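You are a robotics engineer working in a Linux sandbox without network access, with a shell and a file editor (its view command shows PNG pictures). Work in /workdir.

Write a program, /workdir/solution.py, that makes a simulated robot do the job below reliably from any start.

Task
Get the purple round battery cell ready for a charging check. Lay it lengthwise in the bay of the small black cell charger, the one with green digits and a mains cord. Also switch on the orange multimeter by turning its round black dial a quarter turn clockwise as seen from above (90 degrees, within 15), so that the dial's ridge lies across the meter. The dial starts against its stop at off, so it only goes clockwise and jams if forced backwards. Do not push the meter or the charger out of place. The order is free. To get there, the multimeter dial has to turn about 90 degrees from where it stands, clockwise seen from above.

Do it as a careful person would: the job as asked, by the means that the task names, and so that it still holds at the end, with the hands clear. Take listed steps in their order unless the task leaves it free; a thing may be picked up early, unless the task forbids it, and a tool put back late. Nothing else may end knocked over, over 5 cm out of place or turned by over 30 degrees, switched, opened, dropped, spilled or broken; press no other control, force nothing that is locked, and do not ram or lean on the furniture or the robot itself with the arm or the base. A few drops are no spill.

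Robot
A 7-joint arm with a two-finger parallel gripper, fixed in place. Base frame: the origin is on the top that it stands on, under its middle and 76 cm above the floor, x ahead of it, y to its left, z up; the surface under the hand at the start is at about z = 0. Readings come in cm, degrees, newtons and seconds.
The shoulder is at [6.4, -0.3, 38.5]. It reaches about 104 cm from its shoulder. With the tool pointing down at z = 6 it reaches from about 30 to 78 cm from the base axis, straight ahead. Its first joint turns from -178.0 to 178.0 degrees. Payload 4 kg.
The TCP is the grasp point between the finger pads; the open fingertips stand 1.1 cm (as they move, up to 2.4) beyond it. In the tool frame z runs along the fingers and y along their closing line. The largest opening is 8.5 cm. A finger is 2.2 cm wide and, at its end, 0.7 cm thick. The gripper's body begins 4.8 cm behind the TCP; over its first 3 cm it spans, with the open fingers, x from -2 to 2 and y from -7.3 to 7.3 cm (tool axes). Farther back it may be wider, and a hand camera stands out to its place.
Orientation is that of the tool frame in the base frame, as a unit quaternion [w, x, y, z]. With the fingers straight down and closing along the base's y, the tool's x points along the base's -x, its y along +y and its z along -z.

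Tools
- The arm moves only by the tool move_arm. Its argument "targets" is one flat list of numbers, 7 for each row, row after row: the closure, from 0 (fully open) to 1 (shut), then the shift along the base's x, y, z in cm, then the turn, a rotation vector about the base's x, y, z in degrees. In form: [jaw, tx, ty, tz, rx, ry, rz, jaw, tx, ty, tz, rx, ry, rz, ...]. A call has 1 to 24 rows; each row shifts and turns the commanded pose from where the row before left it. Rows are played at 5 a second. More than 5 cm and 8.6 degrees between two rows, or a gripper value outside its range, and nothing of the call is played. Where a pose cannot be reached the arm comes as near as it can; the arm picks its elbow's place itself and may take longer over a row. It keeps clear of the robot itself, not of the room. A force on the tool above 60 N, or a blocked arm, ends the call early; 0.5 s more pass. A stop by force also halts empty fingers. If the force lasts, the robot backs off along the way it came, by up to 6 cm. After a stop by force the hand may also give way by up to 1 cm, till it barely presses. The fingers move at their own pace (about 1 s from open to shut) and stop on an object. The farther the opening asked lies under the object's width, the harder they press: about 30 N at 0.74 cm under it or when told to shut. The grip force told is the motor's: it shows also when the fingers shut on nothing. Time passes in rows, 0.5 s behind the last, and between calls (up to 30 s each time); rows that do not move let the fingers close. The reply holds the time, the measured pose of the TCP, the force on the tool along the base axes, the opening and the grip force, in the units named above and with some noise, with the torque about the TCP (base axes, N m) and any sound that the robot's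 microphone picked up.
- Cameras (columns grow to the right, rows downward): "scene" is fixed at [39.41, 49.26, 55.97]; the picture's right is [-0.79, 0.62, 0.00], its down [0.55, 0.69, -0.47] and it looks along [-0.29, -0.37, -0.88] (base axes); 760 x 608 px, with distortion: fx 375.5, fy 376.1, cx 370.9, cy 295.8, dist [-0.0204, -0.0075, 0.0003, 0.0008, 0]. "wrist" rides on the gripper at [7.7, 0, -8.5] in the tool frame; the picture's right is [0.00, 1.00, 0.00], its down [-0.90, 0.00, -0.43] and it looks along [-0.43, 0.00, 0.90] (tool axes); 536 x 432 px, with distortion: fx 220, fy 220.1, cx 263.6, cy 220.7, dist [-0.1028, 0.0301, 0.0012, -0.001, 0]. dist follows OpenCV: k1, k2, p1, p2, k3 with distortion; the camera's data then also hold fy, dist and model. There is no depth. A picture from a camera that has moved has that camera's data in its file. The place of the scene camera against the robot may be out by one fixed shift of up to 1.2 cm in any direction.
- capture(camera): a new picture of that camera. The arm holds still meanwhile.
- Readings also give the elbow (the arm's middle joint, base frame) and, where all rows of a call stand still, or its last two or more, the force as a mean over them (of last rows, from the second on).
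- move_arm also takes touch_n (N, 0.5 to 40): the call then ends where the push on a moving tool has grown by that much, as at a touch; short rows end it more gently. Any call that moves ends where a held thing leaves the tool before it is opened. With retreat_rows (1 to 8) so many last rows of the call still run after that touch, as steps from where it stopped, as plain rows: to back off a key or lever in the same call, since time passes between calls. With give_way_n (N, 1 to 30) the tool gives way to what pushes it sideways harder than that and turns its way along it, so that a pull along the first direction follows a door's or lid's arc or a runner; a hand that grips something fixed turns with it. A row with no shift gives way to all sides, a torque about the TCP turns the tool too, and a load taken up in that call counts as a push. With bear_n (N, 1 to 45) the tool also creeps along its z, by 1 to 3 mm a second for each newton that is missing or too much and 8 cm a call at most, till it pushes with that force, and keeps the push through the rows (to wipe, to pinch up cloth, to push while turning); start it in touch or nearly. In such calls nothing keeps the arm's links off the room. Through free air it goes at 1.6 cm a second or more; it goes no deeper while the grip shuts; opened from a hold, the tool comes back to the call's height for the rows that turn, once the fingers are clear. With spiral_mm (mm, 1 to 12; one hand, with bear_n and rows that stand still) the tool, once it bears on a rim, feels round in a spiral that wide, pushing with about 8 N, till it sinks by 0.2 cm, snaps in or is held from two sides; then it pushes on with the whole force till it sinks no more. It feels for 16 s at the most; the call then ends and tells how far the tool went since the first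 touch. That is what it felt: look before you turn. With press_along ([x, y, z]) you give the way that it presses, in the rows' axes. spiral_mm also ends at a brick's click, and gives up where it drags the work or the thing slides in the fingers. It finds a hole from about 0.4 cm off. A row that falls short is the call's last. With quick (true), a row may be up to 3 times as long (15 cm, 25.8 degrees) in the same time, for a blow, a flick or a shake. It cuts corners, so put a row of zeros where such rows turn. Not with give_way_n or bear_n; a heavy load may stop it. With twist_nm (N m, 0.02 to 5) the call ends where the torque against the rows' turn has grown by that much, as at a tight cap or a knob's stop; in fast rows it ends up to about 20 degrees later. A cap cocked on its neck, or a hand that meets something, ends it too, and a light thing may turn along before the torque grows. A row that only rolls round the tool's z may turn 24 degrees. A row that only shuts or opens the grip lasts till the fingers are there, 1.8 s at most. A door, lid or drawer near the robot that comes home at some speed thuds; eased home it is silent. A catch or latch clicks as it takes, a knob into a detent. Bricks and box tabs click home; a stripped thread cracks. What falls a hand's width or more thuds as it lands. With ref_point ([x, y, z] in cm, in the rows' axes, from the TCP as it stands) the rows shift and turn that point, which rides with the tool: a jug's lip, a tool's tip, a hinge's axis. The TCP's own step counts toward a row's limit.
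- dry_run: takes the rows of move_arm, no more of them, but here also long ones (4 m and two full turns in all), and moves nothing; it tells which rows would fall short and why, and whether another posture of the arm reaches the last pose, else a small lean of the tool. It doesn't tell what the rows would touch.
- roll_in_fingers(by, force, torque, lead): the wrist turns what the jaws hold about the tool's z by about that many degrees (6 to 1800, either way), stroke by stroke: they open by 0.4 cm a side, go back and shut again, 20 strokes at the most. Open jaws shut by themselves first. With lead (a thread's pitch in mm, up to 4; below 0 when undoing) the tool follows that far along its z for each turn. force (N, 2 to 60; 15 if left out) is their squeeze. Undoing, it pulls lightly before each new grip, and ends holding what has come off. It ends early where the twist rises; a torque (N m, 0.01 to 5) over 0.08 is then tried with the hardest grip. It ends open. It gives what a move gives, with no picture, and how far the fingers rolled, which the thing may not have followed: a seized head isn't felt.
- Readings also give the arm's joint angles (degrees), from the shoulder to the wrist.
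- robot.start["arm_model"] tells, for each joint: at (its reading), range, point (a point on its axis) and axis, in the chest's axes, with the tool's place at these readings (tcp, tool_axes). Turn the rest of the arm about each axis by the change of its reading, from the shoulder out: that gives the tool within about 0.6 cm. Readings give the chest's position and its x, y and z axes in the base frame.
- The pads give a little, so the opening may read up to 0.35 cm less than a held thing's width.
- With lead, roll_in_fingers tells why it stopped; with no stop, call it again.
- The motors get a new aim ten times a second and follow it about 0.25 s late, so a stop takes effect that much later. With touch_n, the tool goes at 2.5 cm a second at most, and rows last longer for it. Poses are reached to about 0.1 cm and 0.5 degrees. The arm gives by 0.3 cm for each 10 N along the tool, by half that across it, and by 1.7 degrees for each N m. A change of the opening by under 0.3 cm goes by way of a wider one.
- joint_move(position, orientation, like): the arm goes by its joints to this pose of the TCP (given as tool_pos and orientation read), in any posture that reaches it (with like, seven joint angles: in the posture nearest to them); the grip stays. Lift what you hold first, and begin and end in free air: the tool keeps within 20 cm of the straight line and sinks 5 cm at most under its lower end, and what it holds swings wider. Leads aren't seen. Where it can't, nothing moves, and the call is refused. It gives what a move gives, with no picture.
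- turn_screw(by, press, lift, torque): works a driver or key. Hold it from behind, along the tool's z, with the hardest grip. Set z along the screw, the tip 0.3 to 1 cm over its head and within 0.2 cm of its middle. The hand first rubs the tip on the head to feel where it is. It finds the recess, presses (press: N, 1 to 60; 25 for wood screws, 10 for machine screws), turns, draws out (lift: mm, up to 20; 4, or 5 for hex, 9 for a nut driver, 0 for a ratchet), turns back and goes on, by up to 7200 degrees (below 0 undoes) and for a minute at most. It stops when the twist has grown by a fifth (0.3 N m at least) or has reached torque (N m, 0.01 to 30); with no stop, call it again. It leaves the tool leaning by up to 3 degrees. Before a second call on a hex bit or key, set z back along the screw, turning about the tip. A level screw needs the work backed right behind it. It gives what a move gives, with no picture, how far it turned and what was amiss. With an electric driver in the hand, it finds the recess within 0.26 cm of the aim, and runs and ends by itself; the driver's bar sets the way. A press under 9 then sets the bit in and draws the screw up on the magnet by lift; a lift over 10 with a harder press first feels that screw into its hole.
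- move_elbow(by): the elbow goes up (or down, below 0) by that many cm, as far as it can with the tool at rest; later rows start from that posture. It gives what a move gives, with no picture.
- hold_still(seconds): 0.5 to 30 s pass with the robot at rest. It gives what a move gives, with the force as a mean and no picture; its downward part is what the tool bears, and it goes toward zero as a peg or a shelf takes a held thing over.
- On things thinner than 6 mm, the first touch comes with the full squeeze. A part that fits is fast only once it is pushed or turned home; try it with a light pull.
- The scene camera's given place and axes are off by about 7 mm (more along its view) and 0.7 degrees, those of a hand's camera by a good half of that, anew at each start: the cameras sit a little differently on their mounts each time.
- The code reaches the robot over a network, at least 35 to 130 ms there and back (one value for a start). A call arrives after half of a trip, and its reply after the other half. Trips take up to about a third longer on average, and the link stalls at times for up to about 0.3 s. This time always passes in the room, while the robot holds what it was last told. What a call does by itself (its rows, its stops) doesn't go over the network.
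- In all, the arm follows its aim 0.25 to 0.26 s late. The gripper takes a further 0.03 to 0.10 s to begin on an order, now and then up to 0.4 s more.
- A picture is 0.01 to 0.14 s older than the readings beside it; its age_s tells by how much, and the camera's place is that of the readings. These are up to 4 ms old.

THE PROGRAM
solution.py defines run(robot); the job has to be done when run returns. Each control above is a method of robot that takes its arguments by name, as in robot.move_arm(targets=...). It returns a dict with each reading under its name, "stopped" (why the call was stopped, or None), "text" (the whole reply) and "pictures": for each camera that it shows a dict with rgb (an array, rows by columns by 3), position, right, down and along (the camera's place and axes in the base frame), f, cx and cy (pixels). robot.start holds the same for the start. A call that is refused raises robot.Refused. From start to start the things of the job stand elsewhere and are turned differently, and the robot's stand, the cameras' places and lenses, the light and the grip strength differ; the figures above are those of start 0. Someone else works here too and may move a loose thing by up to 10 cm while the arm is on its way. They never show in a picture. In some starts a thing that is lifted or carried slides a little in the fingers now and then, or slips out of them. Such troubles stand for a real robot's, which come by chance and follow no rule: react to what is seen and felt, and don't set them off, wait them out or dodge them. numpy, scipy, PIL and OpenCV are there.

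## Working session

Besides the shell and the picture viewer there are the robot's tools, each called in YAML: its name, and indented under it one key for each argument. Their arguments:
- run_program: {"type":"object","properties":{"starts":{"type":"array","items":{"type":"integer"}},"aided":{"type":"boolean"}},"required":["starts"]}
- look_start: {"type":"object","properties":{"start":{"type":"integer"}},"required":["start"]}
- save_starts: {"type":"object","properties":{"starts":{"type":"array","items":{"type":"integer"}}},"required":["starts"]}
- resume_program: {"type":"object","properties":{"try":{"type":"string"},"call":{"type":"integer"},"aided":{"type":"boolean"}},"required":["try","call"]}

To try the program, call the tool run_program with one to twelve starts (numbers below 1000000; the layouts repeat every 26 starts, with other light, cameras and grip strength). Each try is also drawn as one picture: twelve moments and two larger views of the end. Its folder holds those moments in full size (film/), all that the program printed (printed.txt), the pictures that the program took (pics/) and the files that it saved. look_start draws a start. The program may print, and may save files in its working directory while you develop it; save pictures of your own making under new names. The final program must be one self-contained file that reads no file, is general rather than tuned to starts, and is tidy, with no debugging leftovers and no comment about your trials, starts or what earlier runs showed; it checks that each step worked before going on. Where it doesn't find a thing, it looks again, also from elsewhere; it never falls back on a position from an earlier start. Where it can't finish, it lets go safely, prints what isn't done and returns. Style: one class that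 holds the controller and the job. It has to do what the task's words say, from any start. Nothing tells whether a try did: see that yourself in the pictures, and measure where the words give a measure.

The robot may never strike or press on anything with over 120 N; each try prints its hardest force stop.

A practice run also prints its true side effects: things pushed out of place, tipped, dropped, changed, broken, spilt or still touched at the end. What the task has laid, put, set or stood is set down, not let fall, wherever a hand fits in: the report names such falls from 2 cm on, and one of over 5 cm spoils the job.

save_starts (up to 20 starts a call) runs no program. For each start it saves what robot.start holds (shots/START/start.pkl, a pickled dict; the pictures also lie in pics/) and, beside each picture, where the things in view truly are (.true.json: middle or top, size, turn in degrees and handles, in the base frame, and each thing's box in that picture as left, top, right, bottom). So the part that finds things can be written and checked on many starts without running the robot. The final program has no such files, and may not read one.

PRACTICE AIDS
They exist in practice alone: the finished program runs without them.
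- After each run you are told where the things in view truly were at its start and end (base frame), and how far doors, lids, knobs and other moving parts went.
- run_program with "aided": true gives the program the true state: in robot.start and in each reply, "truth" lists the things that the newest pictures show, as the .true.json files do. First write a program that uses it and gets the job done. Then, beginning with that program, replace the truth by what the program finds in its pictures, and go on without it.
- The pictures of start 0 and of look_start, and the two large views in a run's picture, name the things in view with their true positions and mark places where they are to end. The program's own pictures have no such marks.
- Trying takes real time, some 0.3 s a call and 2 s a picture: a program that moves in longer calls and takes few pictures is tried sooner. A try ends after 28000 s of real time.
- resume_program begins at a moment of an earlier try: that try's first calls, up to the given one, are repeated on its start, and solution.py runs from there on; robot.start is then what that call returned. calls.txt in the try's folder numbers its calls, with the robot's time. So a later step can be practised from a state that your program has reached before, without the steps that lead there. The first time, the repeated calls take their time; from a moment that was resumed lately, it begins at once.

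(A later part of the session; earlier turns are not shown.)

run_program:
  starts: [2,1,6,8,9]
  aided: true

```text
start 2: the program ran to its end; ended at 147 s after 80 calls; force stops 0; side effects: none; picture: runs/016_start2/film.png
truly, at the start (base frame, cm): round cell middle [49.2, 15.4, 0.9], turned 21.0 degrees; cell charger bay top [29.5, 48.1, 1.0], turned 90.0 degrees; multimeter dial middle [52.9, 6.0, 2.9], turned to -0.0 degrees (shut 0.0, open 180.0); test probe middle [49.0, -8.0, 0.5], turned -180.0 degrees; test probe middle [49.0, -15.0, 0.5], turned 180.0 degrees; test lead plug middle [56.7, 6.0, 2.6], turned 90.0 degrees; test lead plug middle [56.7, 7.7, 2.6], turned 90.0 degrees; multimeter middle [52.0, 6.0, 1.3], turned 90.0 degrees; toothbrush middle [38.0, -9.0, 0.8], turned 98.0 degrees; test lead middle [63.4, -6.3, -4.6]; tissue scrap middle [45.7, -28.1, 0.2], its own corners [[46.7, -31.4, 0.1], [47.1, -26.7, 0.5], [44.0, -25.7, 0.1], [43.7, -29.3, 0.2]], 100% lying open; alcohol spray trigger middle [19.0, -13.1, 18.0], turned to -0.0 degrees (shut 0.0, open 20.0); flux brush middle [33.5, -7.0, 0.5], turned 94.0 degrees; flat screwdriver middle [46.6, -34.4, 0.7], turned 115.0 degrees; paper tissue middle [52.9, -34.5, 0.2], its own corners [[60.1, -39.7, 0.0], [55.7, -27.8, 0.0], [48.3, -26.1, 0.3], [51.0, -41.1, 0.9]], 100% lying open; bright round cell middle [40.9, -33.6, 2.5], turned 70.0 degrees
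truly, at the end (base frame, cm): round cell middle [31.2, 48.1, 2.8], turned -90.0 degrees; cell charger bay top [29.5, 48.1, 1.0], turned 90.0 degrees; multimeter dial middle [52.8, 6.2, 2.9], turned to 89.4 degrees (shut 0.0, open 180.0); top left small parts cabinet drawer middle [39.4, 50.7, 21.5], slid to 0.0 (shut 0.0, open 12.5); second left small parts cabinet drawer middle [39.4, 50.7, 15.2], slid to 0.0 (shut 0.0, open 12.5); top second small parts cabinet drawer middle [46.3, 50.7, 21.5], slid to 0.0 (shut 0.0, open 12.5); soldering station middle [21.0, 32.0, 4.0], turned 90.0 degrees; soldering heat dial middle [27.7, 33.5, 2.4], turned to -100.0 degrees (shut -100.0, open 100.0); second second small parts cabinet drawer middle [46.3, 50.7, 15.2], slid to 0.0 (shut 0.0, open 12.5); soldering station switch middle [28.0, 28.6, 1.5], turned to -22.0 degrees (shut -22.0, open 22.0); third left small parts cabinet drawer middle [39.4, 50.7, 8.9], slid to 0.0 (shut 0.0, open 12.5); cell charger sprung contact middle [29.5, 44.8, 2.0], slid to -0.0 (shut 0.0, open 0.4); cell charger middle [29.5, 46.5, 1.3], turned 0.0 degrees; soldering iron cord middle [33.4, 25.5, 0.5]; top third small parts cabinet drawer middle [53.3, 50.7, 21.5], slid to 0.0 (shut 0.0, open 12.5); third second small parts cabinet drawer middle [46.3, 50.7, 8.9], slid to 0.0 (shut 0.0, open 12.5)
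truly, parts that move: multimeter dial turns from 0 (shut) to 180 (open) degrees: -0 at the start, -0.6 to 89.4 on the way, 89.4 at the end; alcohol spray trigger turns from 0 (shut) to 20 (open) degrees: -0 at the start, -0 to -0 on the way, -0 at the end; top second small parts cabinet drawer slides from 0 (shut) to 125 (open) mm: 0 at the start, 0 to 0 on the way, 0 at the end; top left small parts cabinet drawer slides from 0 (shut) to 125 (open) mm: 0 at the start, 0 to 0 on the way, 0 at the end; top third small parts cabinet drawer slides from 0 (shut) to 125 (open) mm: 0 at the start, 0 to 0 on the way, 0 at the end; soldering station switch turns from -22 (shut) to 22 (open) degrees: -22 at the start, -22 to -22 on the way, -22 at the end; soldering heat dial turns from -100 (shut) to 100 (open) degrees: -100 at the start, -100 to -100 on the way, -100 at the end; top right small parts cabinet drawer slides from 0 (shut) to 125 (open) mm: 0 at the start, 0 to 0 on the way, 0 at the end
Not done: the cell is not seated in the charger (the arm did not get through).
Not done: the hand is not clear (the arm did not get through).

start 1: the program ran to its end; ended at 158 s after 94 calls; force stops 0; side effects: none; picture: runs/016_start1/film.png
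truly, at the start (base frame, cm): round cell middle [44.9, 21.1, 0.9], turned 127.0 degrees; cell charger bay top [29.5, 53.1, 1.0], turned 90.0 degrees; multimeter dial middle [52.9, 11.0, 2.9], turned to -0.0 degrees (shut 0.0, open 180.0); top left small parts cabinet drawer middle [39.4, 55.7, 21.5], slid to 0.0 (shut 0.0, open 12.5); top second small parts cabinet drawer middle [46.3, 55.7, 21.5], slid to 0.0 (shut 0.0, open 12.5); second left small parts cabinet drawer middle [39.4, 55.7, 15.2], slid to 0.0 (shut 0.0, open 12.5); top third small parts cabinet drawer middle [53.3, 55.7, 21.5], slid to 0.0 (shut 0.0, open 12.5); second second small parts cabinet drawer middle [46.3, 55.7, 15.2], slid to 0.0 (shut 0.0, open 12.5); second third small parts cabinet drawer middle [53.3, 55.7, 15.2], slid to 0.0 (shut 0.0, open 12.5); third left small parts cabinet drawer middle [39.4, 55.7, 8.9], slid to 0.0 (shut 0.0, open 12.5); soldering heat dial middle [27.7, 38.5, 2.4], turned to -100.0 degrees (shut -100.0, open 100.0); soldering iron cord middle [33.5, 30.5, 0.5]; soldering station switch middle [28.0, 33.6, 1.5], turned to -22.0 degrees (shut -22.0, open 22.0); third second small parts cabinet drawer middle [46.3, 55.7, 8.9], slid to 0.0 (shut 0.0, open 12.5); top right small parts cabinet drawer middle [60.2, 55.7, 21.5], slid to 0.0 (shut 0.0, open 12.5); soldering station middle [21.0, 37.0, 4.0], turned 90.0 degrees
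truly, at the end (base frame, cm): round cell middle [29.6, 53.3, 1.9], turned -91.0 degrees; cell charger bay top [29.3, 53.2, 1.0], turned 89.0 degrees; multimeter dial middle [52.9, 11.0, 2.9], turned to 88.7 degrees (shut 0.0, open 180.0); test lead plug middle [56.7, 12.7, 2.6], turned 89.0 degrees; test lead plug middle [56.7, 11.0, 2.6], turned 89.0 degrees; multimeter middle [52.0, 11.0, 1.3], turned 89.0 degrees; soldering iron middle [25.0, 16.4, 2.5], turned -90.0 degrees; alcohol spray trigger middle [19.0, -8.1, 18.0], turned to -0.0 degrees (shut 0.0, open 20.0); test probe middle [49.0, -3.0, 0.5], turned 180.0 degrees; soldering iron cord middle [33.5, 30.5, 0.5]; flux brush middle [33.5, -2.0, 0.5], turned 94.0 degrees; soldering iron stand middle [25.0, 15.0, 1.9], turned -90.0 degrees; toothbrush middle [38.0, -4.0, 0.8], turned 98.0 degrees; alcohol spray middle [19.0, -5.0, 11.2], turned 90.0 degrees; test probe middle [49.0, -10.0, 0.5], turned 180.0 degrees; top second small parts cabinet drawer middle [46.3, 55.7, 21.5], slid to 0.0 (shut 0.0, open 12.5)
truly, parts that move: multimeter dial turns from 0 (shut) to 180 (open) degrees: -0 at the start, -0.2 to 89.2 on the way, 88.7 at the end; top left small parts cabinet drawer slides from 0 (shut) to 125 (open) mm: 0 at the start, 0 to 0 on the way, 0 at the end; top second small parts cabinet drawer slides from 0 (shut) to 125 (open) mm: 0 at the start, 0 to 0 on the way, 0 at the end; second left small parts cabinet drawer slides from 0 (shut) to 125 (open) mm: 0 at the start, 0 to 0 on the way, 0 at the end; top third small parts cabinet drawer slides from 0 (shut) to 125 (open) mm: 0 at the start, 0 to 0 on the way, 0 at the end; second second small parts cabinet drawer slides from 0 (shut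) to 125 (open) mm: 0 at the start, 0 to 0 on the way, 0 at the end; second third small parts cabinet drawer slides from 0 (shut) to 125 (open) mm: 0 at the start, 0 to 0 on the way, 0 at the end; third left small parts cabinet drawer slides from 0 (shut) to 125 (open) mm: 0 at the start, 0 to 0 on the way, 0 at the end
Done: the meter is on and the cell lies in the charger.

start 6: the program ran to its end; ended at 201 s after 109 calls; force stops 0; side effects: none; picture: runs/016_start6/film.png
truly, at the start (base frame, cm): round cell middle [60.4, 18.1, 0.9], turned 178.0 degrees; cell charger bay top [29.5, 53.1, 1.0], turned 90.0 degrees; multimeter dial middle [52.9, 11.0, 2.9], turned to -0.0 degrees (shut 0.0, open 180.0); top left small parts cabinet drawer middle [39.4, 55.7, 21.5], slid to 0.0 (shut 0.0, open 12.5); top second small parts cabinet drawer middle [46.3, 55.7, 21.5], slid to 0.0 (shut 0.0, open 12.5); second left small parts cabinet drawer middle [39.4, 55.7, 15.2], slid to 0.0 (shut 0.0, open 12.5); soldering station middle [21.0, 37.0, 4.0], turned 90.0 degrees; second second small parts cabinet drawer middle [46.3, 55.7, 15.2], slid to 0.0 (shut 0.0, open 12.5); top third small parts cabinet drawer middle [53.3, 55.7, 21.5], slid to 0.0 (shut 0.0, open 12.5); soldering heat dial middle [27.7, 38.5, 2.4], turned to -100.0 degrees (shut -100.0, open 100.0); third left small parts cabinet drawer middle [39.4, 55.7, 8.9], slid to 0.0 (shut 0.0, open 12.5); soldering iron cord middle [33.4, 30.5, 0.5]; second third small parts cabinet drawer middle [53.3, 55.7, 15.2], slid to 0.0 (shut 0.0, open 12.5); third second small parts cabinet drawer middle [46.3, 55.7, 8.9], slid to 0.0 (shut 0.0, open 12.5); cell charger middle [29.5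, 51.5, 1.3], turned 0.0 degrees; soldering iron middle [25.0, 16.4, 2.5], turned -90.0 degrees
truly, at the end (base frame, cm): round cell middle [29.3, 53.3, 1.9], turned -91.0 degrees; cell charger bay top [29.3, 53.2, 1.0], turned 89.0 degrees; multimeter dial middle [52.9, 11.1, 2.9], turned to 89.6 degrees (shut 0.0, open 180.0); test lead plug middle [56.7, 12.8, 2.6], turned 90.0 degrees; test lead plug middle [56.7, 11.1, 2.6], turned 90.0 degrees; multimeter middle [52.0, 11.1, 1.3], turned 90.0 degrees; soldering iron middle [25.0, 16.4, 2.5], turned -90.0 degrees; alcohol spray trigger middle [19.0, -8.1, 18.0], turned to -0.0 degrees (shut 0.0, open 20.0); test probe middle [49.0, -3.0, 0.5], turned 180.0 degrees; soldering iron cord middle [33.4, 30.5, 0.5]; flux brush middle [33.5, -2.0, 0.5], turned 94.0 degrees; soldering iron stand middle [25.0, 15.0, 1.9], turned -90.0 degrees; toothbrush middle [38.0, -4.0, 0.8], turned 98.0 degrees; alcohol spray middle [19.0, -5.0, 11.2], turned 90.0 degrees; test probe middle [49.0, -10.0, 0.5], turned 180.0 degrees; top second small parts cabinet drawer middle [46.3, 55.7, 21.5], slid to 0.0 (shut 0.0, open 12.5)
truly, parts that move: multimeter dial turns from 0 (shut) to 180 (open) degrees: -0 at the start, -0.4 to 89.9 on the way, 89.6 at the end; top left small parts cabinet drawer slides from 0 (shut) to 125 (open) mm: 0 at the start, 0 to 0 on the way, 0 at the end; top second small parts cabinet drawer slides from 0 (shut) to 125 (open) mm: 0 at the start, 0 to 0 on the way, 0 at the end; second left small parts cabinet drawer slides from 0 (shut) to 125 (open) mm: 0 at the start, 0 to 0 on the way, 0 at the end; second second small parts cabinet drawer slides from 0 (shut) to 125 (open) mm: 0 at the start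, 0 to 0 on the way, 0 at the end; top third small parts cabinet drawer slides from 0 (shut) to 125 (open) mm: 0 at the start, 0 to 0 on the way, 0 at the end; soldering heat dial turns from -100 (shut) to 100 (open) degrees: -100 at the start, -100 to -100 on the way, -100 at the end; third left small parts cabinet drawer slides from 0 (shut) to 125 (open) mm: 0 at the start, 0 to 0 on the way, -0 at the end
Done: the meter is on and the cell lies in the charger.

start 8: the program ran to its end; ended at 183 s after 105 calls; force stops 0; side effects: none; picture: runs/016_start8/film.png
truly, at the start (base frame, cm): round cell middle [63.4, 20.3, 0.9], turned -73.0 degrees; cell charger bay top [29.5, 48.1, 1.0], turned 90.0 degrees; multimeter dial middle [52.9, 6.0, 2.9], turned to -0.0 degrees (shut 0.0, open 180.0); top second small parts cabinet drawer middle [46.3, 50.7, 21.5], slid to 0.0 (shut 0.0, open 12.5); top left small parts cabinet drawer middle [39.4, 50.7, 21.5], slid to 0.0 (shut 0.0, open 12.5); top third small parts cabinet drawer middle [53.3, 50.7, 21.5], slid to 0.0 (shut 0.0, open 12.5); second second small parts cabinet drawer middle [46.3, 50.7, 15.2], slid to 0.0 (shut 0.0, open 12.5); second left small parts cabinet drawer middle [39.4, 50.7, 15.2], slid to 0.0 (shut 0.0, open 12.5); second third small parts cabinet drawer middle [53.3, 50.7, 15.2], slid to 0.0 (shut 0.0, open 12.5); top right small parts cabinet drawer middle [60.2, 50.7, 21.5], slid to 0.0 (shut 0.0, open 12.5); spare port board middle [53.3, 50.9, 13.9], turned 90.0 degrees; third second small parts cabinet drawer middle [46.3, 50.7, 8.9], slid to 0.0 (shut 0.0, open 12.5); third left small parts cabinet drawer middle [39.4, 50.7, 8.9], slid to 0.0 (shut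 0.0, open 12.5); second right small parts cabinet drawer middle [60.2, 50.7, 15.2], slid to 0.0 (shut 0.0, open 12.5); spare phone battery middle [46.3, 50.9, 7.7], turned -180.0 degrees; third third small parts cabinet drawer middle [53.3, 50.7, 8.9], slid to 0.0 (shut 0.0, open 12.5)
truly, at the end (base frame, cm): round cell middle [29.5, 48.3, 1.9], turned -90.0 degrees; cell charger bay top [29.5, 48.2, 1.0], turned 90.0 degrees; multimeter dial middle [53.0, 6.2, 2.9], turned to 89.3 degrees (shut 0.0, open 180.0); test lead plug middle [56.9, 7.8, 2.6], turned 90.0 degrees; test lead plug middle [56.9, 6.1, 2.6], turned 90.0 degrees; multimeter middle [52.1, 6.2, 1.3], turned 90.0 degrees; soldering iron cord middle [33.4, 25.5, 0.5]; soldering iron middle [25.0, 11.4, 2.5], turned -90.0 degrees; top second small parts cabinet drawer middle [46.3, 50.7, 21.5], slid to 0.0 (shut 0.0, open 12.5); top left small parts cabinet drawer middle [39.4, 50.7, 21.5], slid to 0.0 (shut 0.0, open 12.5); top third small parts cabinet drawer middle [53.3, 50.7, 21.5], slid to 0.0 (shut 0.0, open 12.5); soldering iron stand middle [25.0, 10.0, 1.9], turned -90.0 degrees; second second small parts cabinet drawer middle [46.3, 50.7, 15.2], slid to 0.0 (shut 0.0, open 12.5); soldering heat dial middle [27.7, 33.5, 2.4], turned to -100.0 degrees (shut -100.0, open 100.0); second left small parts cabinet drawer middle [39.4, 50.7, 15.2], slid to 0.0 (shut 0.0, open 12.5); top right small parts cabinet drawer middle [60.2, 50.7, 21.5], slid to 0.0 (shut 0.0, open 12.5)
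truly, parts that move: multimeter dial turns from 0 (shut) to 180 (open) degrees: -0 at the start, -0 to 89.3 on the way, 89.3 at the end; top second small parts cabinet drawer slides from 0 (shut) to 125 (open) mm: 0 at the start, 0 to 0 on the way, 0 at the end; top left small parts cabinet drawer slides from 0 (shut) to 125 (open) mm: 0 at the start, 0 to 0 on the way, 0 at the end; top third small parts cabinet drawer slides from 0 (shut) to 125 (open) mm: 0 at the start, 0 to 0 on the way, 0 at the end; second second small parts cabinet drawer slides from 0 (shut) to 125 (open) mm: 0 at the start, 0 to 0 on the way, 0 at the end; second left small parts cabinet drawer slides from 0 (shut) to 125 (open) mm: 0 at the start, 0 to 0 on the way, 0 at the end; second third small parts cabinet drawer slides from 0 (shut) to 125 (open) mm: 0 at the start, 0 to 0 on the way, 0 at the end; top right small parts cabinet drawer slides from 0 (shut) to 125 (open) mm: 0 at the start, 0 to 0 on the way, 0 at the end
Done: the meter is on and the cell lies in the charger.

start 9: the program ran to its end; ended at 287 s after 175 calls; force stops 0; side effects: none; picture: runs/016_start9/film.png
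truly, at the start (base frame, cm): round cell middle [53.2, 19.8, 0.9], turned -164.0 degrees; cell charger bay top [29.5, 53.1, 1.0], turned 90.0 degrees; multimeter dial middle [52.9, 11.0, 2.9], turned to -0.0 degrees (shut 0.0, open 180.0); top left small parts cabinet drawer middle [39.4, 55.7, 21.5], slid to 0.0 (shut 0.0, open 12.5); top second small parts cabinet drawer middle [46.3, 55.7, 21.5], slid to 0.0 (shut 0.0, open 12.5); top third small parts cabinet drawer middle [53.3, 55.7, 21.5], slid to 0.0 (shut 0.0, open 12.5); second left small parts cabinet drawer middle [39.4, 55.7, 15.2], slid to 0.0 (shut 0.0, open 12.5); second second small parts cabinet drawer middle [46.3, 55.7, 15.2], slid to 0.0 (shut 0.0, open 12.5); top right small parts cabinet drawer middle [60.2, 55.7, 21.5], slid to 0.0 (shut 0.0, open 12.5); second third small parts cabinet drawer middle [53.3, 55.7, 15.2], slid to 0.0 (shut 0.0, open 12.5); spare port board middle [53.3, 55.8, 13.9], turned 90.0 degrees; third left small parts cabinet drawer middle [39.4, 55.7, 8.9], slid to 0.0 (shut 0.0, open 12.5); third second small parts cabinet drawer middle [46.3, 55.7, 8.9], slid to 0.0 (shut 0.0, open 12.5); second right small parts cabinet drawer middle [60.2, 55.7, 15.2], slid to 0.0 (shut 0.0, open 12.5); spare phone battery middle [46.3, 55.9, 7.7], turned 180.0 degrees; soldering iron cord middle [33.5, 30.5, 0.5]
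truly, at the end (base frame, cm): round cell middle [29.4, 53.3, 1.9], turned -91.0 degrees; cell charger bay top [29.4, 53.2, 1.0], turned 89.0 degrees; multimeter dial middle [53.2, 10.9, 2.9], turned to 79.3 degrees (shut 0.0, open 180.0); test lead plug middle [57.1, 12.6, 2.6], turned 90.0 degrees; test lead plug middle [57.1, 10.9, 2.6], turned 90.0 degrees; multimeter middle [52.3, 10.9, 1.3], turned 90.0 degrees; soldering iron middle [25.0, 16.4, 2.5], turned -90.0 degrees; alcohol spray trigger middle [19.0, -8.1, 18.0], turned to -0.0 degrees (shut 0.0, open 20.0); test probe middle [49.0, -3.0, 0.5], turned 180.0 degrees; soldering iron cord middle [33.5, 30.5, 0.5]; flux brush middle [33.5, -2.0, 0.5], turned 94.0 degrees; soldering iron stand middle [25.0, 15.0, 1.9], turned -90.0 degrees; toothbrush middle [38.0, -4.0, 0.8], turned 98.0 degrees; alcohol spray middle [19.0, -5.0, 11.2], turned 90.0 degrees; test probe middle [49.0, -10.0, 0.5], turned 180.0 degrees; top second small parts cabinet drawer middle [46.3, 55.7, 21.5], slid to 0.0 (shut 0.0, open 12.5)
truly, parts that move: multimeter dial turns from 0 (shut) to 180 (open) degrees: -0 at the start, -0.2 to 90.8 on the way, 79.3 at the end; top left small parts cabinet drawer slides from 0 (shut) to 125 (open) mm: 0 at the start, 0 to 0 on the way, 0 at the end; top second small parts cabinet drawer slides from 0 (shut) to 125 (open) mm: 0 at the start, 0 to 0 on the way, 0 at the end; top third small parts cabinet drawer slides from 0 (shut) to 125 (open) mm: 0 at the start, 0 to 0 on the way, 0 at the end; second left small parts cabinet drawer slides from 0 (shut) to 125 (open) mm: 0 at the start, 0 to 0 on the way, 0 at the end; second second small parts cabinet drawer slides from 0 (shut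) to 125 (open) mm: 0 at the start, 0 to 0 on the way, 0 at the end; top right small parts cabinet drawer slides from 0 (shut) to 125 (open) mm: 0 at the start, 0 to 0 on the way, 0 at the end; second third small parts cabinet drawer slides from 0 (shut) to 125 (open) mm: 0 at the start, 0 to 0 on the way, 0 at the end
Done: the meter is on and the cell lies in the charger.
```

```bash
cd /workdir/dev; ls; wc -l main.py; cat main.py | sed -n 1,470p
```

```text
base.py
brief.py
build.sh
cal1.py
cal2.py
data.py
debug.py
main.py
main_v1.py
mkscen.py
off.py
orth.py
p_cam.py
p_find.py
p_fit.py
p_head.py
s1.png
s2.png
scen.py
sheet.py
showlog.py
st.py
summ.py
t2.py
t3.py
t4.py
t5.py
t6.py
t7.py
t8.py
t_find.py
t_fit.py
v1.py
v2.py
v3.py
vis.py
894 main.py
"""Switch the multimeter on and lay the purple cell in the charger's bay.

Every place comes from the hand camera. Lengths are in cm, angles in degrees, forces in N.
The hand's attitude is (yaw, lean, pitch); at zero the fingers point down and close along the base's y.
"""
from contextlib import suppress
from itertools import combinations, product
from types import SimpleNamespace

import cv2
import numpy as np
from scipy.ndimage import gaussian_filter1d
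from scipy.optimize import least_squares, minimize
from scipy.spatial.transform import Rotation

# The hand
FULL_OPENING = 8.5
FINGERTIP = 2.4             # how far the tips of nearly shut fingers stand beyond the TCP
ABOVE_FINGERS = 0.58        # share of the hand camera's rows that the fingers leave free
UP = np.array([0.0, 0.0, 1.0])

# Where the hand looks over the bench from
LOOKOUTS = [(45, 15), (27, 38), (50, 30), (45, -8), (24, 50), (34, 20)]
LOOKOUT_HEIGHT = 34.0
READY_POSTURE = [18, 20, 0, 100, 0, 60, -18]

# The meter, from the middle of its dial, with x toward its display; boxes are (x0, x1, y0, y1, top)
METER_TOP, DIAL_TOP, RIDGE_TOP = 2.6, 2.87, 3.6
DIAL_RING = 1.55
METER_DISPLAY = (2.8, 4.7, -2.1, 2.1)
METER_BOXES = [(-4.7, 6.5, -3.2, 3.2, METER_TOP), (-6.0, -2.8, -2.4, 0.6, 3.7)]

# The charger, from the middle of its display, with x along the bay
CHARGER_TOP, BAY_WALL_TOP, CHARGER_HALF_WIDTH = 2.6, 1.9, 2.2
CHARGER_DISPLAY = (-0.67, 0.67, -1.57, 1.57)
CHARGER_BOXES = [(-1.9, 9.8, -2.2, 2.2, BAY_WALL_TOP), (-1.9, 1.8, -2.2, 2.2, CHARGER_TOP)]
SEAT_ALONG, SEAT_HEIGHT = 5.65, 1.9

# The corner of the bench that the charger stands in, in the same frame
CORNER_BOXES = [(-0.2, 17.5, -34.5, -6.0, 25.5),                            # parts cabinet
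                (-16.0, -5.1, 2.4, 14.5, 8.0), (-15.0, -7.5, 0.8, 2.4, 3.5),  # soldering station and its controls
                (-41.0, -23.0, 1.8, 7.5, 4.5),                              # soldering iron on its stand
                (-58.0, -47.0, 6.0, 15.0, 23.0),                            # spray bottle
                (14.0, 30.0, -8.0, 20.0, 9.0), (18.0, 30.0, -8.0, 20.0, 60.0)]  # plugs and the board behind them
CORNER_MOUTH = -11.0
BAY_LEAN = -10.0            # at the bay the hand leans away from the cabinet
BAY_APPROACH = [(-16.5, -6.5, 7.3), (-5.5, -1.0, 9.3), (-1.5, 0.7, 8.7), (SEAT_ALONG, 0.7, 7.3)]
CLEARING = (-17.5, -17.5)   # free bench, where the cell can be put down and taken anew

# The cell
CELL_RADIUS, CELL_HALF = 0.88, 3.22
OVERLAP = 0.65              # the fingertips reach only this far past its axis, so that they can lower it into the bay
GRASP_DEPTH = FINGERTIP - OVERLAP
CARRY_HEIGHT = 7.3

# Ways to take the cell, as (turn from its heading, shift along the tool's x, lean, pitch): by its sides or by its ends
PLAIN = (0, 0, 0, 0)
PITCHES = (0, -14, 14, -26, 26, -36, 36)
WAYS = [*product((0, 180), (0, -1.4, 1.4, -2.6, 2.6), (0, -10, 10), PITCHES),
        *product((-90, 90), (0, -0.5, 0.5), (0,), PITCHES)]


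def spin(degrees):
    return Rotation.from_euler('z', degrees, degrees=True).as_matrix()


def wrap(degrees, period=360):
    return (degrees + period / 2) % period - period / 2


def bearing(vector):
    return np.degrees(np.arctan2(vector[1], vector[0]))


def direction(heading, rise):
    return spin(heading) @ [np.cos(np.radians(rise)), 0, np.sin(np.radians(rise))]


def hand_axes(attitude):
    return Rotation.from_euler('ZXY', attitude, degrees=True).as_matrix() * [-1, 1, -1]


def at_height(place, height):
    return np.array([place[0], place[1], height], float)


def ramp(values, low, high):
    """0 at low and 1 at high, with a straight slope between."""
    return np.clip((values - low) / (high - low), 0, 1)


def peak(values, i):
    """The place of the maximum at index i, between the samples."""
    before, at, after = values[i - 1:i + 2]
    return i + 0.5 * (before - after) / min(before - 2 * at + after, -1e-9)


def patch(x0, x1, y0, y1, z=0.0):
    """Points that fill a level rectangle."""
    x, y = np.meshgrid(np.linspace(x0, x1, int((x1 - x0) / 0.2) + 1), np.linspace(y0, y1, int((y1 - y0) / 0.2) + 1))
    return np.c_[x.ravel(), y.ravel(), np.full(x.size, z)]


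def frame(x0, x1, y0, y1, grow=0.0):
    """Points along the sides of a level rectangle."""
    x0, x1, y0, y1 = x0 - grow, x1 + grow, y0 - grow, y1 + grow
    return np.vstack([patch(x0, x1, y0, y0), patch(x0, x1, y1, y1), patch(x0, x0, y0, y1), patch(x1, x1, y0, y1)])


def grid(centre, half, height, step):
    """A level, square grid of points."""
    x, y = np.meshgrid(*[np.arange(-round(half / step), round(half / step) + 1) * step] * 2)
    return np.stack([x, y, 0 * x], -1) + at_height(centre, height)


def fingertip(opening):
    """How far the fingertips stand beyond the TCP at this opening."""
    return FINGERTIP - 1.3 * ((opening - 1.2) / (FULL_OPENING - 1.2)) ** 2


def hand_outline(opening):
    """Points on the outside of the fingers, their links, the camera and the wrist, in the tool's frame."""
    half = opening / 2
    sections = np.array([(fingertip(opening), -1.1, 1.1, half + 0.7), (-0.5, -1.1, 1.1, half + 1.0),
                         (-2.2, -1.9, 1.9, min(half + 3.1, 7.3)), (-5.6, -2.0, 2.0, 6.4 + 0.22 * half),
                         (-7.7, -2.0, 2.0, 6.4), (-7.8, -6.5, 10.0, 4.5), (-14.0, -6.5, 10.0, 4.5),
                         (-30.0, -6.5, 6.5, 6.5)])
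    z, x0, x1, y = np.vstack([np.linspace(a, b, 4) for a, b in zip(sections, sections[1:])]).T[..., None]
    across, along, _ = frame(0, 1, -1, 1).T
    return np.stack(np.broadcast_arrays(x0 + across * (x1 - x0), along * y, z), -1).reshape(-1, 3)


class Job:
    """The controller and the job. A step that cannot be finished raises RuntimeError."""

    def __init__(self, robot):
        self.robot = robot
        self.jaw = 0.0
        self.mount = np.zeros(6)
        self.load = np.zeros((0, 3))
        self.grasps_tried = []
        self.bench = self.meter = self.charger = self.corner = self.cell = None
        self.note(robot.start)

    # ------------------------------------------------------------------ arm

    def note(self, reply):
        """Take in a reply's readings; the yaw is wound as the wrist is. True if the call ran to its end."""
        self.place = np.array(reply['tool_pos'], float)
        self.axes = Rotation.from_quat(np.roll(reply['orientation'], -1)).as_matrix()
        self.attitude = Rotation.from_matrix(self.axes * [-1, 1, -1]).as_euler('ZXY', degrees=True)
        wound = reply['joint angles'][6] - 180 + bearing(self.place)
        self.attitude[0] = wound + wrap(self.attitude[0] - wound)
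        self.width, self.squeeze = reply['grip_width'], reply['finger_force']
        return not reply.get('stopped')

    def play(self, steps, **options):
        """Play steps of shift and turn with the present jaw."""
        for first in range(0, len(steps), 24):
            rows = [float(value) for step in steps[first:first + 24] for value in (self.jaw, *step)]
            if not self.note(self.robot.move_arm(targets=rows, **options)):
                return False
        return True

    def move(self, place, attitude=None, step=4.0, **options):
        """Go in a straight line to this pose."""
        attitude = self.attitude if attitude is None else np.array(attitude, float)
        shift, turn = np.asarray(place, float) - self.place, attitude - self.attitude
        count = int(max(np.linalg.norm(shift) / step, np.linalg.norm(turn) / 8)) + 1
        path = [hand_axes(self.attitude + turn * k / count) for k in range(count + 1)]
        return self.play([(*shift / count, *Rotation.from_matrix(after @ before.T).as_rotvec(degrees=True))
                          for before, after in zip(path, path[1:])], **options)

    def move_exactly(self, place, attitude, step=4.0):
        """Go carefully to this nearby pose and take up what the arm falls short of it."""
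        for _ in range(3):
            if not self.move(place, attitude, step, touch_n=10):
                return False
            if np.linalg.norm(self.place - place) < 0.12:
                break
        return np.linalg.norm(self.place - place) < 0.5

    def feel(self, shift, force, step=0.12):
        """Advance slowly; True if something pushed back with this force on the way."""
        return not self.move(self.place + shift, step=step, touch_n=force)

    def back_off(self, distance):
        return self.move(self.place - distance * self.axes[:, 2], step=1.5)

    def set_opening(self, opening):
        jaw = max(0.0, 1 - opening / FULL_OPENING)
        if jaw != self.jaw:
            self.jaw = jaw
            self.play([np.zeros(6)] * 2)

    def holds_cell(self):
        fits = abs(self.width - 2 * CELL_RADIUS) < 0.35 or abs(self.width - 2 * CELL_HALF) < 0.45
        return self.jaw == 1 and self.squeeze > 5 and fits

    @staticmethod
    def handy_yaw(yaw, place, period=360):
        """The equivalent of this yaw that winds the wrist least at this place."""
        middle = bearing(place) - 180
        return middle + wrap(yaw - middle, period)

    # ------------------------------------------------------------------ keeping clear

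    def box_gaps(self, points):
        """For each known box: how far the points are beside it, and the height of its top."""
        for thing, boxes in ((self.meter, METER_BOXES), (self.charger, CHARGER_BOXES), (self.corner, CORNER_BOXES)):
            if thing:
                x, y, _ = ((points - thing.place) @ spin(thing.heading)).T
                for x0, x1, y0, y1, top in boxes:
                    yield np.max([x0 - x, x - x1, y0 - y, y - y1], axis=0), top

    def surface_under(self, place):
        return max([0.0, *(top for beside, top in self.box_gaps(place) if beside < 0)])

    def clearance(self, outline, place, attitude):
        """The room, up to 1 cm, between the known boxes and the hand at this pose."""
        points = place + outline @ hand_axes(attitude).T
        return min([1.0, *(np.maximum(beside, points[:, 2] - top).min() for beside, top in self.box_gaps(points))])

    def by_corner(self, along, aside, height):
        return at_height(self.corner.place + spin(self.corner.heading) @ [along, aside, 0], height)

    def before_corner(self, place):
        """This place, drawn straight out of the corner to where the hand is past the cabinet."""
        return self.by_corner(CORNER_MOUTH, (place - self.corner.place) @ spin(self.corner.heading)[:, 1], place[2])

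    def route(self, place, attitude):
        """The lowest free way up, across and down to this pose, as rows of place and attitude."""
        def free(a, b):
            count = int(max(np.linalg.norm((b - a)[:3]), abs(b - a)[3:].max() / 5)) + 2
            return all(self.clearance(outline, pose[:3], pose[3:]) > room for pose in np.linspace(a, b, count))

        outline = np.vstack([hand_outline(self.width), self.load[:None if self.holds_cell() else 0]])
        for height in max(self.place[2], place[2]) + np.arange(0, 36, 2):
            start, end = np.r_[self.place[:2], height, self.attitude], np.r_[place[:2], height, attitude]
            room = min(self.clearance(outline, pose[:3], pose[3:]) for pose in (start, end)) - 0.2
            spots = [start[:3], end[:3]]
            spots += [self.before_corner(spot) for spot in spots if self.corner]
            for spot, turned in product(spots, (start[3:], end[3:])):
                via = np.r_[spot, turned]
                if free(start, via) and free(via, end):
                    return [start, via, end, np.r_[place, attitude]]
        raise RuntimeError('there is no free way for the hand')

    def follow(self, poses, step):
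        """Go through these rows of place and attitude. False if the cell is lost on the way."""
        holding, last = self.holds_cell(), np.r_[self.place, self.attitude]
        for pose in poses:
            if np.linalg.norm((pose - last)[:3]) > 0.3 or abs(pose - last)[3:].max() > 1:
                last = pose
                arrived = self.move(pose[:3], pose[3:], step)
                if holding and not self.holds_cell():
                    return False
                if not arrived or np.linalg.norm(self.place - pose[:3]) > 1.5 or abs(self.attitude - pose[3:]).max() > 6:
                    raise RuntimeError('the arm did not get through')
        return True

    def travel(self, place, attitude, opening=None):
        """Go to this pose by a free way, with the fingers narrow while moving. False if the cell is lost."""
        if opening and opening < self.width:
            self.set_opening(opening)
        arrived = self.follow(self.route(place, attitude), 2.5 if self.holds_cell() else 4.0)
        if opening:
            self.set_opening(opening)
        return arrived

    def go_home(self):
        """Lift the open hand to the first lookout and give the arm a posture with room for all its joints."""
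        home = at_height(LOOKOUTS[0], LOOKOUT_HEIGHT)
        self.travel(home, (-180, 0, 0), FULL_OPENING)
        with suppress(self.robot.Refused):
            self.note(self.robot.joint_move(position=home.tolist(), orientation=[0, 1, 0, 0], like=READY_POSTURE))

    # ------------------------------------------------------------------ camera

    def look(self):
        return self.view_of(self.robot.capture(camera='wrist')['pictures']['wrist'])

    @staticmethod
    def view_of(picture):
        """A picture's colours on a log scale, with its camera's data."""
        axes = np.array([picture['right'], picture['down'], picture['along']], float).T
        lens = [[picture['f'], 0, picture['cx']], [0, picture.get('fy', picture['f']), picture['cy']], [0, 0, 1]]
        return SimpleNamespace(log=np.log(np.asarray(picture['rgb'], np.float32) + 6), lens=np.array(lens, float),
                               dist=np.array(picture.get('dist', np.zeros(5)), float),
                               place=np.array(picture['position'], float), axes=Rotation.from_matrix(axes).as_matrix())

    def camera(self, view):
        """Place and axes of the hand camera, corrected for how it sits on its mount."""
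        turn = cv2.Rodrigues(np.radians(self.mount[3:]))[0]
        return view.place + view.axes @ self.mount[:3], view.axes @ turn

    def project(self, view, points):
        place, axes = self.camera(view)
        local = (np.asarray(points, float) - place) @ axes
        depth = np.maximum(local[..., 2], 1e-3)
        x, y = local[..., 0] / depth, local[..., 1] / depth
        r2 = np.minimum(x * x + y * y, 9)
        k1, k2, p1, p2, k3 = view.dist
        gain = 1 + r2 * (k1 + r2 * (k2 + r2 * k3))
        u = x * gain + 2 * p1 * x * y + p2 * (r2 + 2 * x * x)
        v = y * gain + 2 * p2 * x * y + p1 * (r2 + 2 * y * y)
        return np.stack([u, v], -1) * view.lens.diagonal()[:2] + view.lens[:2, 2]

    def on_bench(self, view, pixels):
        """Where the rays through these pixels meet the bench top."""
        place, axes = self.camera(view)
        flat = cv2.undistortPointsIter(pixels.reshape(-1, 1, 2), view.lens, view.dist, None, None, (3, 20, 1e-8))
        rays = np.c_[flat.reshape(-1, 2), np.ones(len(flat))] @ axes.T
        return place - rays * (place[2] / rays[:, 2])[:, None]

    def sample(self, view, image, points):
        """The image's values at points in the room; 0 outside the picture."""
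        pixels = np.clip(self.project(view, points), -10, 2000).astype(np.float32)
        values = cv2.remap(image, pixels.reshape(-1, pixels.shape[-2], 2), None, cv2.INTER_LINEAR)
        return values.reshape(pixels.shape[:-1] + image.shape[2:])

    def edge_gap(self, view, place):
        """How far to either side of an edge it is probed: a pixel and a half at that distance."""
        return 1.5 * np.linalg.norm(view.place - place) / view.lens[0, 0]

    @staticmethod
    def bench_colour(view):
        """Red and blue against green on the bench top, the reference for all hues."""
        colour = view.log[:int(ABOVE_FINGERS * len(view.log))].reshape(-1, 3)
        hue = colour[:, [0, 2]] - colour[:, [1]]
        warmth = hue[:, 0] - hue[:, 1]
        return np.median(hue[warmth > np.median(warmth)], axis=0)

    def hues(self, view):
        """Maps of the colours that tell the things apart; the last four run from 0 to 1."""
        log = cv2.GaussianBlur(view.log, (0, 0), 0.7)
        red = log[..., 0] - log[..., 1] - self.bench[0]
        blue = log[..., 2] - log[..., 1] - self.bench[1]
        warmth, magenta = red - blue, red + 0.55 * blue
        free = (np.arange(len(log)) < ABOVE_FINGERS * len(log))[:, None]
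        return SimpleNamespace(light=log.mean(-1), warmth=warmth, magenta=magenta,
                               orange=ramp(warmth, 0.1, 0.6) * ramp(blue, 0.0, -0.3),
                               grey=ramp(warmth, -0.25, -0.6) * free,
                               green=ramp(np.minimum(-0.3 - red, 0.55 - blue), 0.05, 0.3),
                               purple=ramp(magenta, 0.1, 0.45) * ramp(warmth, 0.15, -0.2))

    def bench_matches(self, a, b, reach):
        """Pixels of two views that show the same specks of the bench top."""
        step, size = 0.1, 13
        slack = round(reach / step)
        points = grid((a.place + b.place) / 2, 22, 0, step)
        textures, usable = [], True
        for view in (a, b):
            colour = self.sample(view, view.log, points)
            warmth = cv2.GaussianBlur(colour[..., 0] - colour[..., 2], (0, 0), 3) - self.bench[0] + self.bench[1]
            light = colour.mean(-1)
            usable = usable & (light > 1.7) & (abs(warmth) < 0.4)
            textures.append(cv2.GaussianBlur(light, (0, 0), 1.2) - cv2.GaussianBlur(light, (0, 0), 5))
        mask = cv2.erode(usable.astype(np.uint8), np.ones((2 * size + 5,) * 2))
        edge = size + slack
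        mask[:edge] = mask[-edge:] = mask[:, :edge] = mask[:, -edge:] = 0
        specks = cv2.goodFeaturesToTrack(textures[0], 120, 0.01, 10, mask=mask, blockSize=11)
        pairs = []
        for x, y in [] if specks is None else specks.reshape(-1, 2).astype(int):
            fit = cv2.matchTemplate(textures[1][y - edge:y + edge + 1, x - edge:x + edge + 1],
                                    textures[0][y - size:y + size + 1, x - size:x + size + 1], cv2.TM_CCOEFF_NORMED)
            _, best, _, (i, j) = cv2.minMaxLoc(fit)
            if best > 0.8 and 0 < i < 2 * slack and 0 < j < 2 * slack:
                shift = np.array([peak(fit[j], i) - slack, peak(fit[:, i], j) - slack, 0])
                pairs.append([points[y, x], points[y, x] + step * shift])
        pairs = np.reshape(pairs, (-1, 2, 3))
        return self.project(a, pairs[:, 0]), self.project(b, pairs[:, 1])

    def calibrate(self, views):
        """Find the camera's seat on its mount that makes all views agree on the bench top."""
        def misfit(mount):
            self.mount = mount
            gaps = [(self.on_bench(a, in_a) - self.on_bench(b, in_b))[:, :2].ravel() for a, b, in_a, in_b in matches]
            return np.r_[np.concatenate(gaps) / 0.03, mount / [0.4, 0.4, 0.8, 0.4, 0.4, 0.4]]

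        self.mount = np.zeros(6)
        for reach in (2.5, 0.8):
            matches = [(a, b, *self.bench_matches(a, b, reach)) for a, b in combinations(views, 2)]
            matches = [match for match in matches if len(match[2]) >= 4]
            if len(matches) < 4:
                return False
            for scale in (8, 1):
                self.mount = least_squares(misfit, self.mount, loss='cauchy', f_scale=scale).x
        return np.median(abs(misfit(self.mount))) < 3 and abs(self.mount).max() < 3

    # ------------------------------------------------------------------ finding things

    def search(self, view, parts, centre, reach, least):
        """The place and heading, level with the centre, where a pattern of (map, points) pairs scores best."""
        step = 0.25
        size = round(max(np.linalg.norm(shape, axis=1).max() for _, shape in parts) / step) + 1
        points = grid(centre, reach + size * step, centre[2], step)
        maps = [self.sample(view, image, points) for image, _ in parts]
        inside = np.linalg.norm(points - centre, axis=-1) <= reach
        best = None
        for heading in range(0, 360, 6):
            score = inside.astype(np.float32)
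            for values, (_, shape) in zip(maps, parts):
                x, y, _ = np.round(shape @ spin(heading).T / step).astype(int).T + size
                kernel = np.zeros((2 * size + 1,) * 2, np.float32)
                np.add.at(kernel, (y, x), 1 / len(shape))
                score *= cv2.filter2D(values, -1, kernel)
            if score.max() > least:
                least = score.max()
                best = SimpleNamespace(place=points.reshape(-1, 3)[score.argmax()], heading=heading, score=least)
        return best

    def fit_edges(self, view, images, edges, guess, spread, rough_images=None):
        """Adjust a model, first roughly and then finely, so that each image falls most steeply across its edges.

        edges(values) gives, for each image, points on the high and on the low side.
        Returns the values and the contrast reached in each image.
        """
        def contrasts(values):
            return np.array([self.sample(view, image, high).mean() - self.sample(view, image, low).mean()
                             for image, (high, low) in zip(smooth, edges(values))])

        def cost(steps):
            return 0.002 * steps @ steps - contrasts(guess + steps * spread).sum()

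        guess, spread = np.array(guess, float), np.array(spread, float)
        steps = np.zeros(len(guess))
        for stage, blur, size in ((rough_images or images, 2.0, 1.0), (images, 0.5, 0.3)):
            smooth = [cv2.GaussianBlur(image, (0, 0), blur) for image in stage]
            simplex = steps + size * np.eye(len(guess) + 1, len(guess), -1)
            steps = minimize(cost, steps, method='Nelder-Mead',
                             options=dict(initial_simplex=simplex, xatol=0.02, fatol=1e-4)).x
        return guess + steps * spread, contrasts(guess + steps * spread)

    def fit_level(self, view, parts, thing):
        """Refine a level thing's place and heading from (image, high points, low points) in its own frame."""
        def edges(values):
            turn, place = spin(values[2]).T, at_height(values, thing.place[2])
            return [(high @ turn + place, low @ turn + place) for _, high, low in parts]

        values, contrast = self.fit_edges(view, [part[0] for part in parts], edges,
                                          [*thing.place[:2], thing.heading], [0.25, 0.25, 4])
        return SimpleNamespace(place=at_height(values, thing.place[2]), heading=values[2], contrast=contrast)

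    def spot_meter(self, view, near, reach):
        """The meter, by its orange rim, dark face and pale display."""
        hue = self.hues(view)
        per_cm = 1.5 / self.edge_gap(view, at_height(near, METER_TOP))
        without_print = cv2.medianBlur((40 * hue.light).astype(np.uint8), round(1.2 * per_cm) | 1) / 40
        contrast = np.float32(without_print) - cv2.GaussianBlur(hue.light, (0, 0), 2.5 * per_cm)
        parts = [(hue.orange, frame(-4.4, 6.2, -2.9, 2.9)),
                 (hue.grey * ramp(contrast, 0.5, 0.0), patch(-2.0, 2.0, -2.0, 2.0)),
                 (hue.grey * ramp(contrast, 0.0, 0.4), patch(3.2, 4.4, -1.6, 1.6))]
        return self.search(view, parts, at_height(near, METER_TOP), reach, 0.2)

    def fit_meter(self, view, meter):
        """The meter from close by, with the heading of the white pointer on the dial's ridge."""
        light = self.hues(view).light
        around = np.radians(np.arange(360))
        circle = np.c_[np.cos(around), np.sin(around), 0 * around]
        meter = self.fit_level(view, [(light, DIAL_RING * circle[::4], (DIAL_RING - 0.25) * circle[::4]),
                                      (light, frame(*METER_DISPLAY, -0.1), frame(*METER_DISPLAY, 0.1))], meter)
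        spokes = at_height(meter.place, RIDGE_TOP) + np.linspace(0.55, 1.1, 8)[:, None, None] * circle
        shine = self.sample(view, light, spokes).mean(0)
        shine = gaussian_filter1d(shine, 4, mode='wrap') - gaussian_filter1d(shine, 20, mode='wrap')
        meter.pointer = float(shine.argmax())
        return meter if meter.contrast.min() > 0.2 and shine.max() > 0.15 else None

    def spot_charger(self, view, near, reach):
        """The charger, by its green display at the end of a long dark body."""
```

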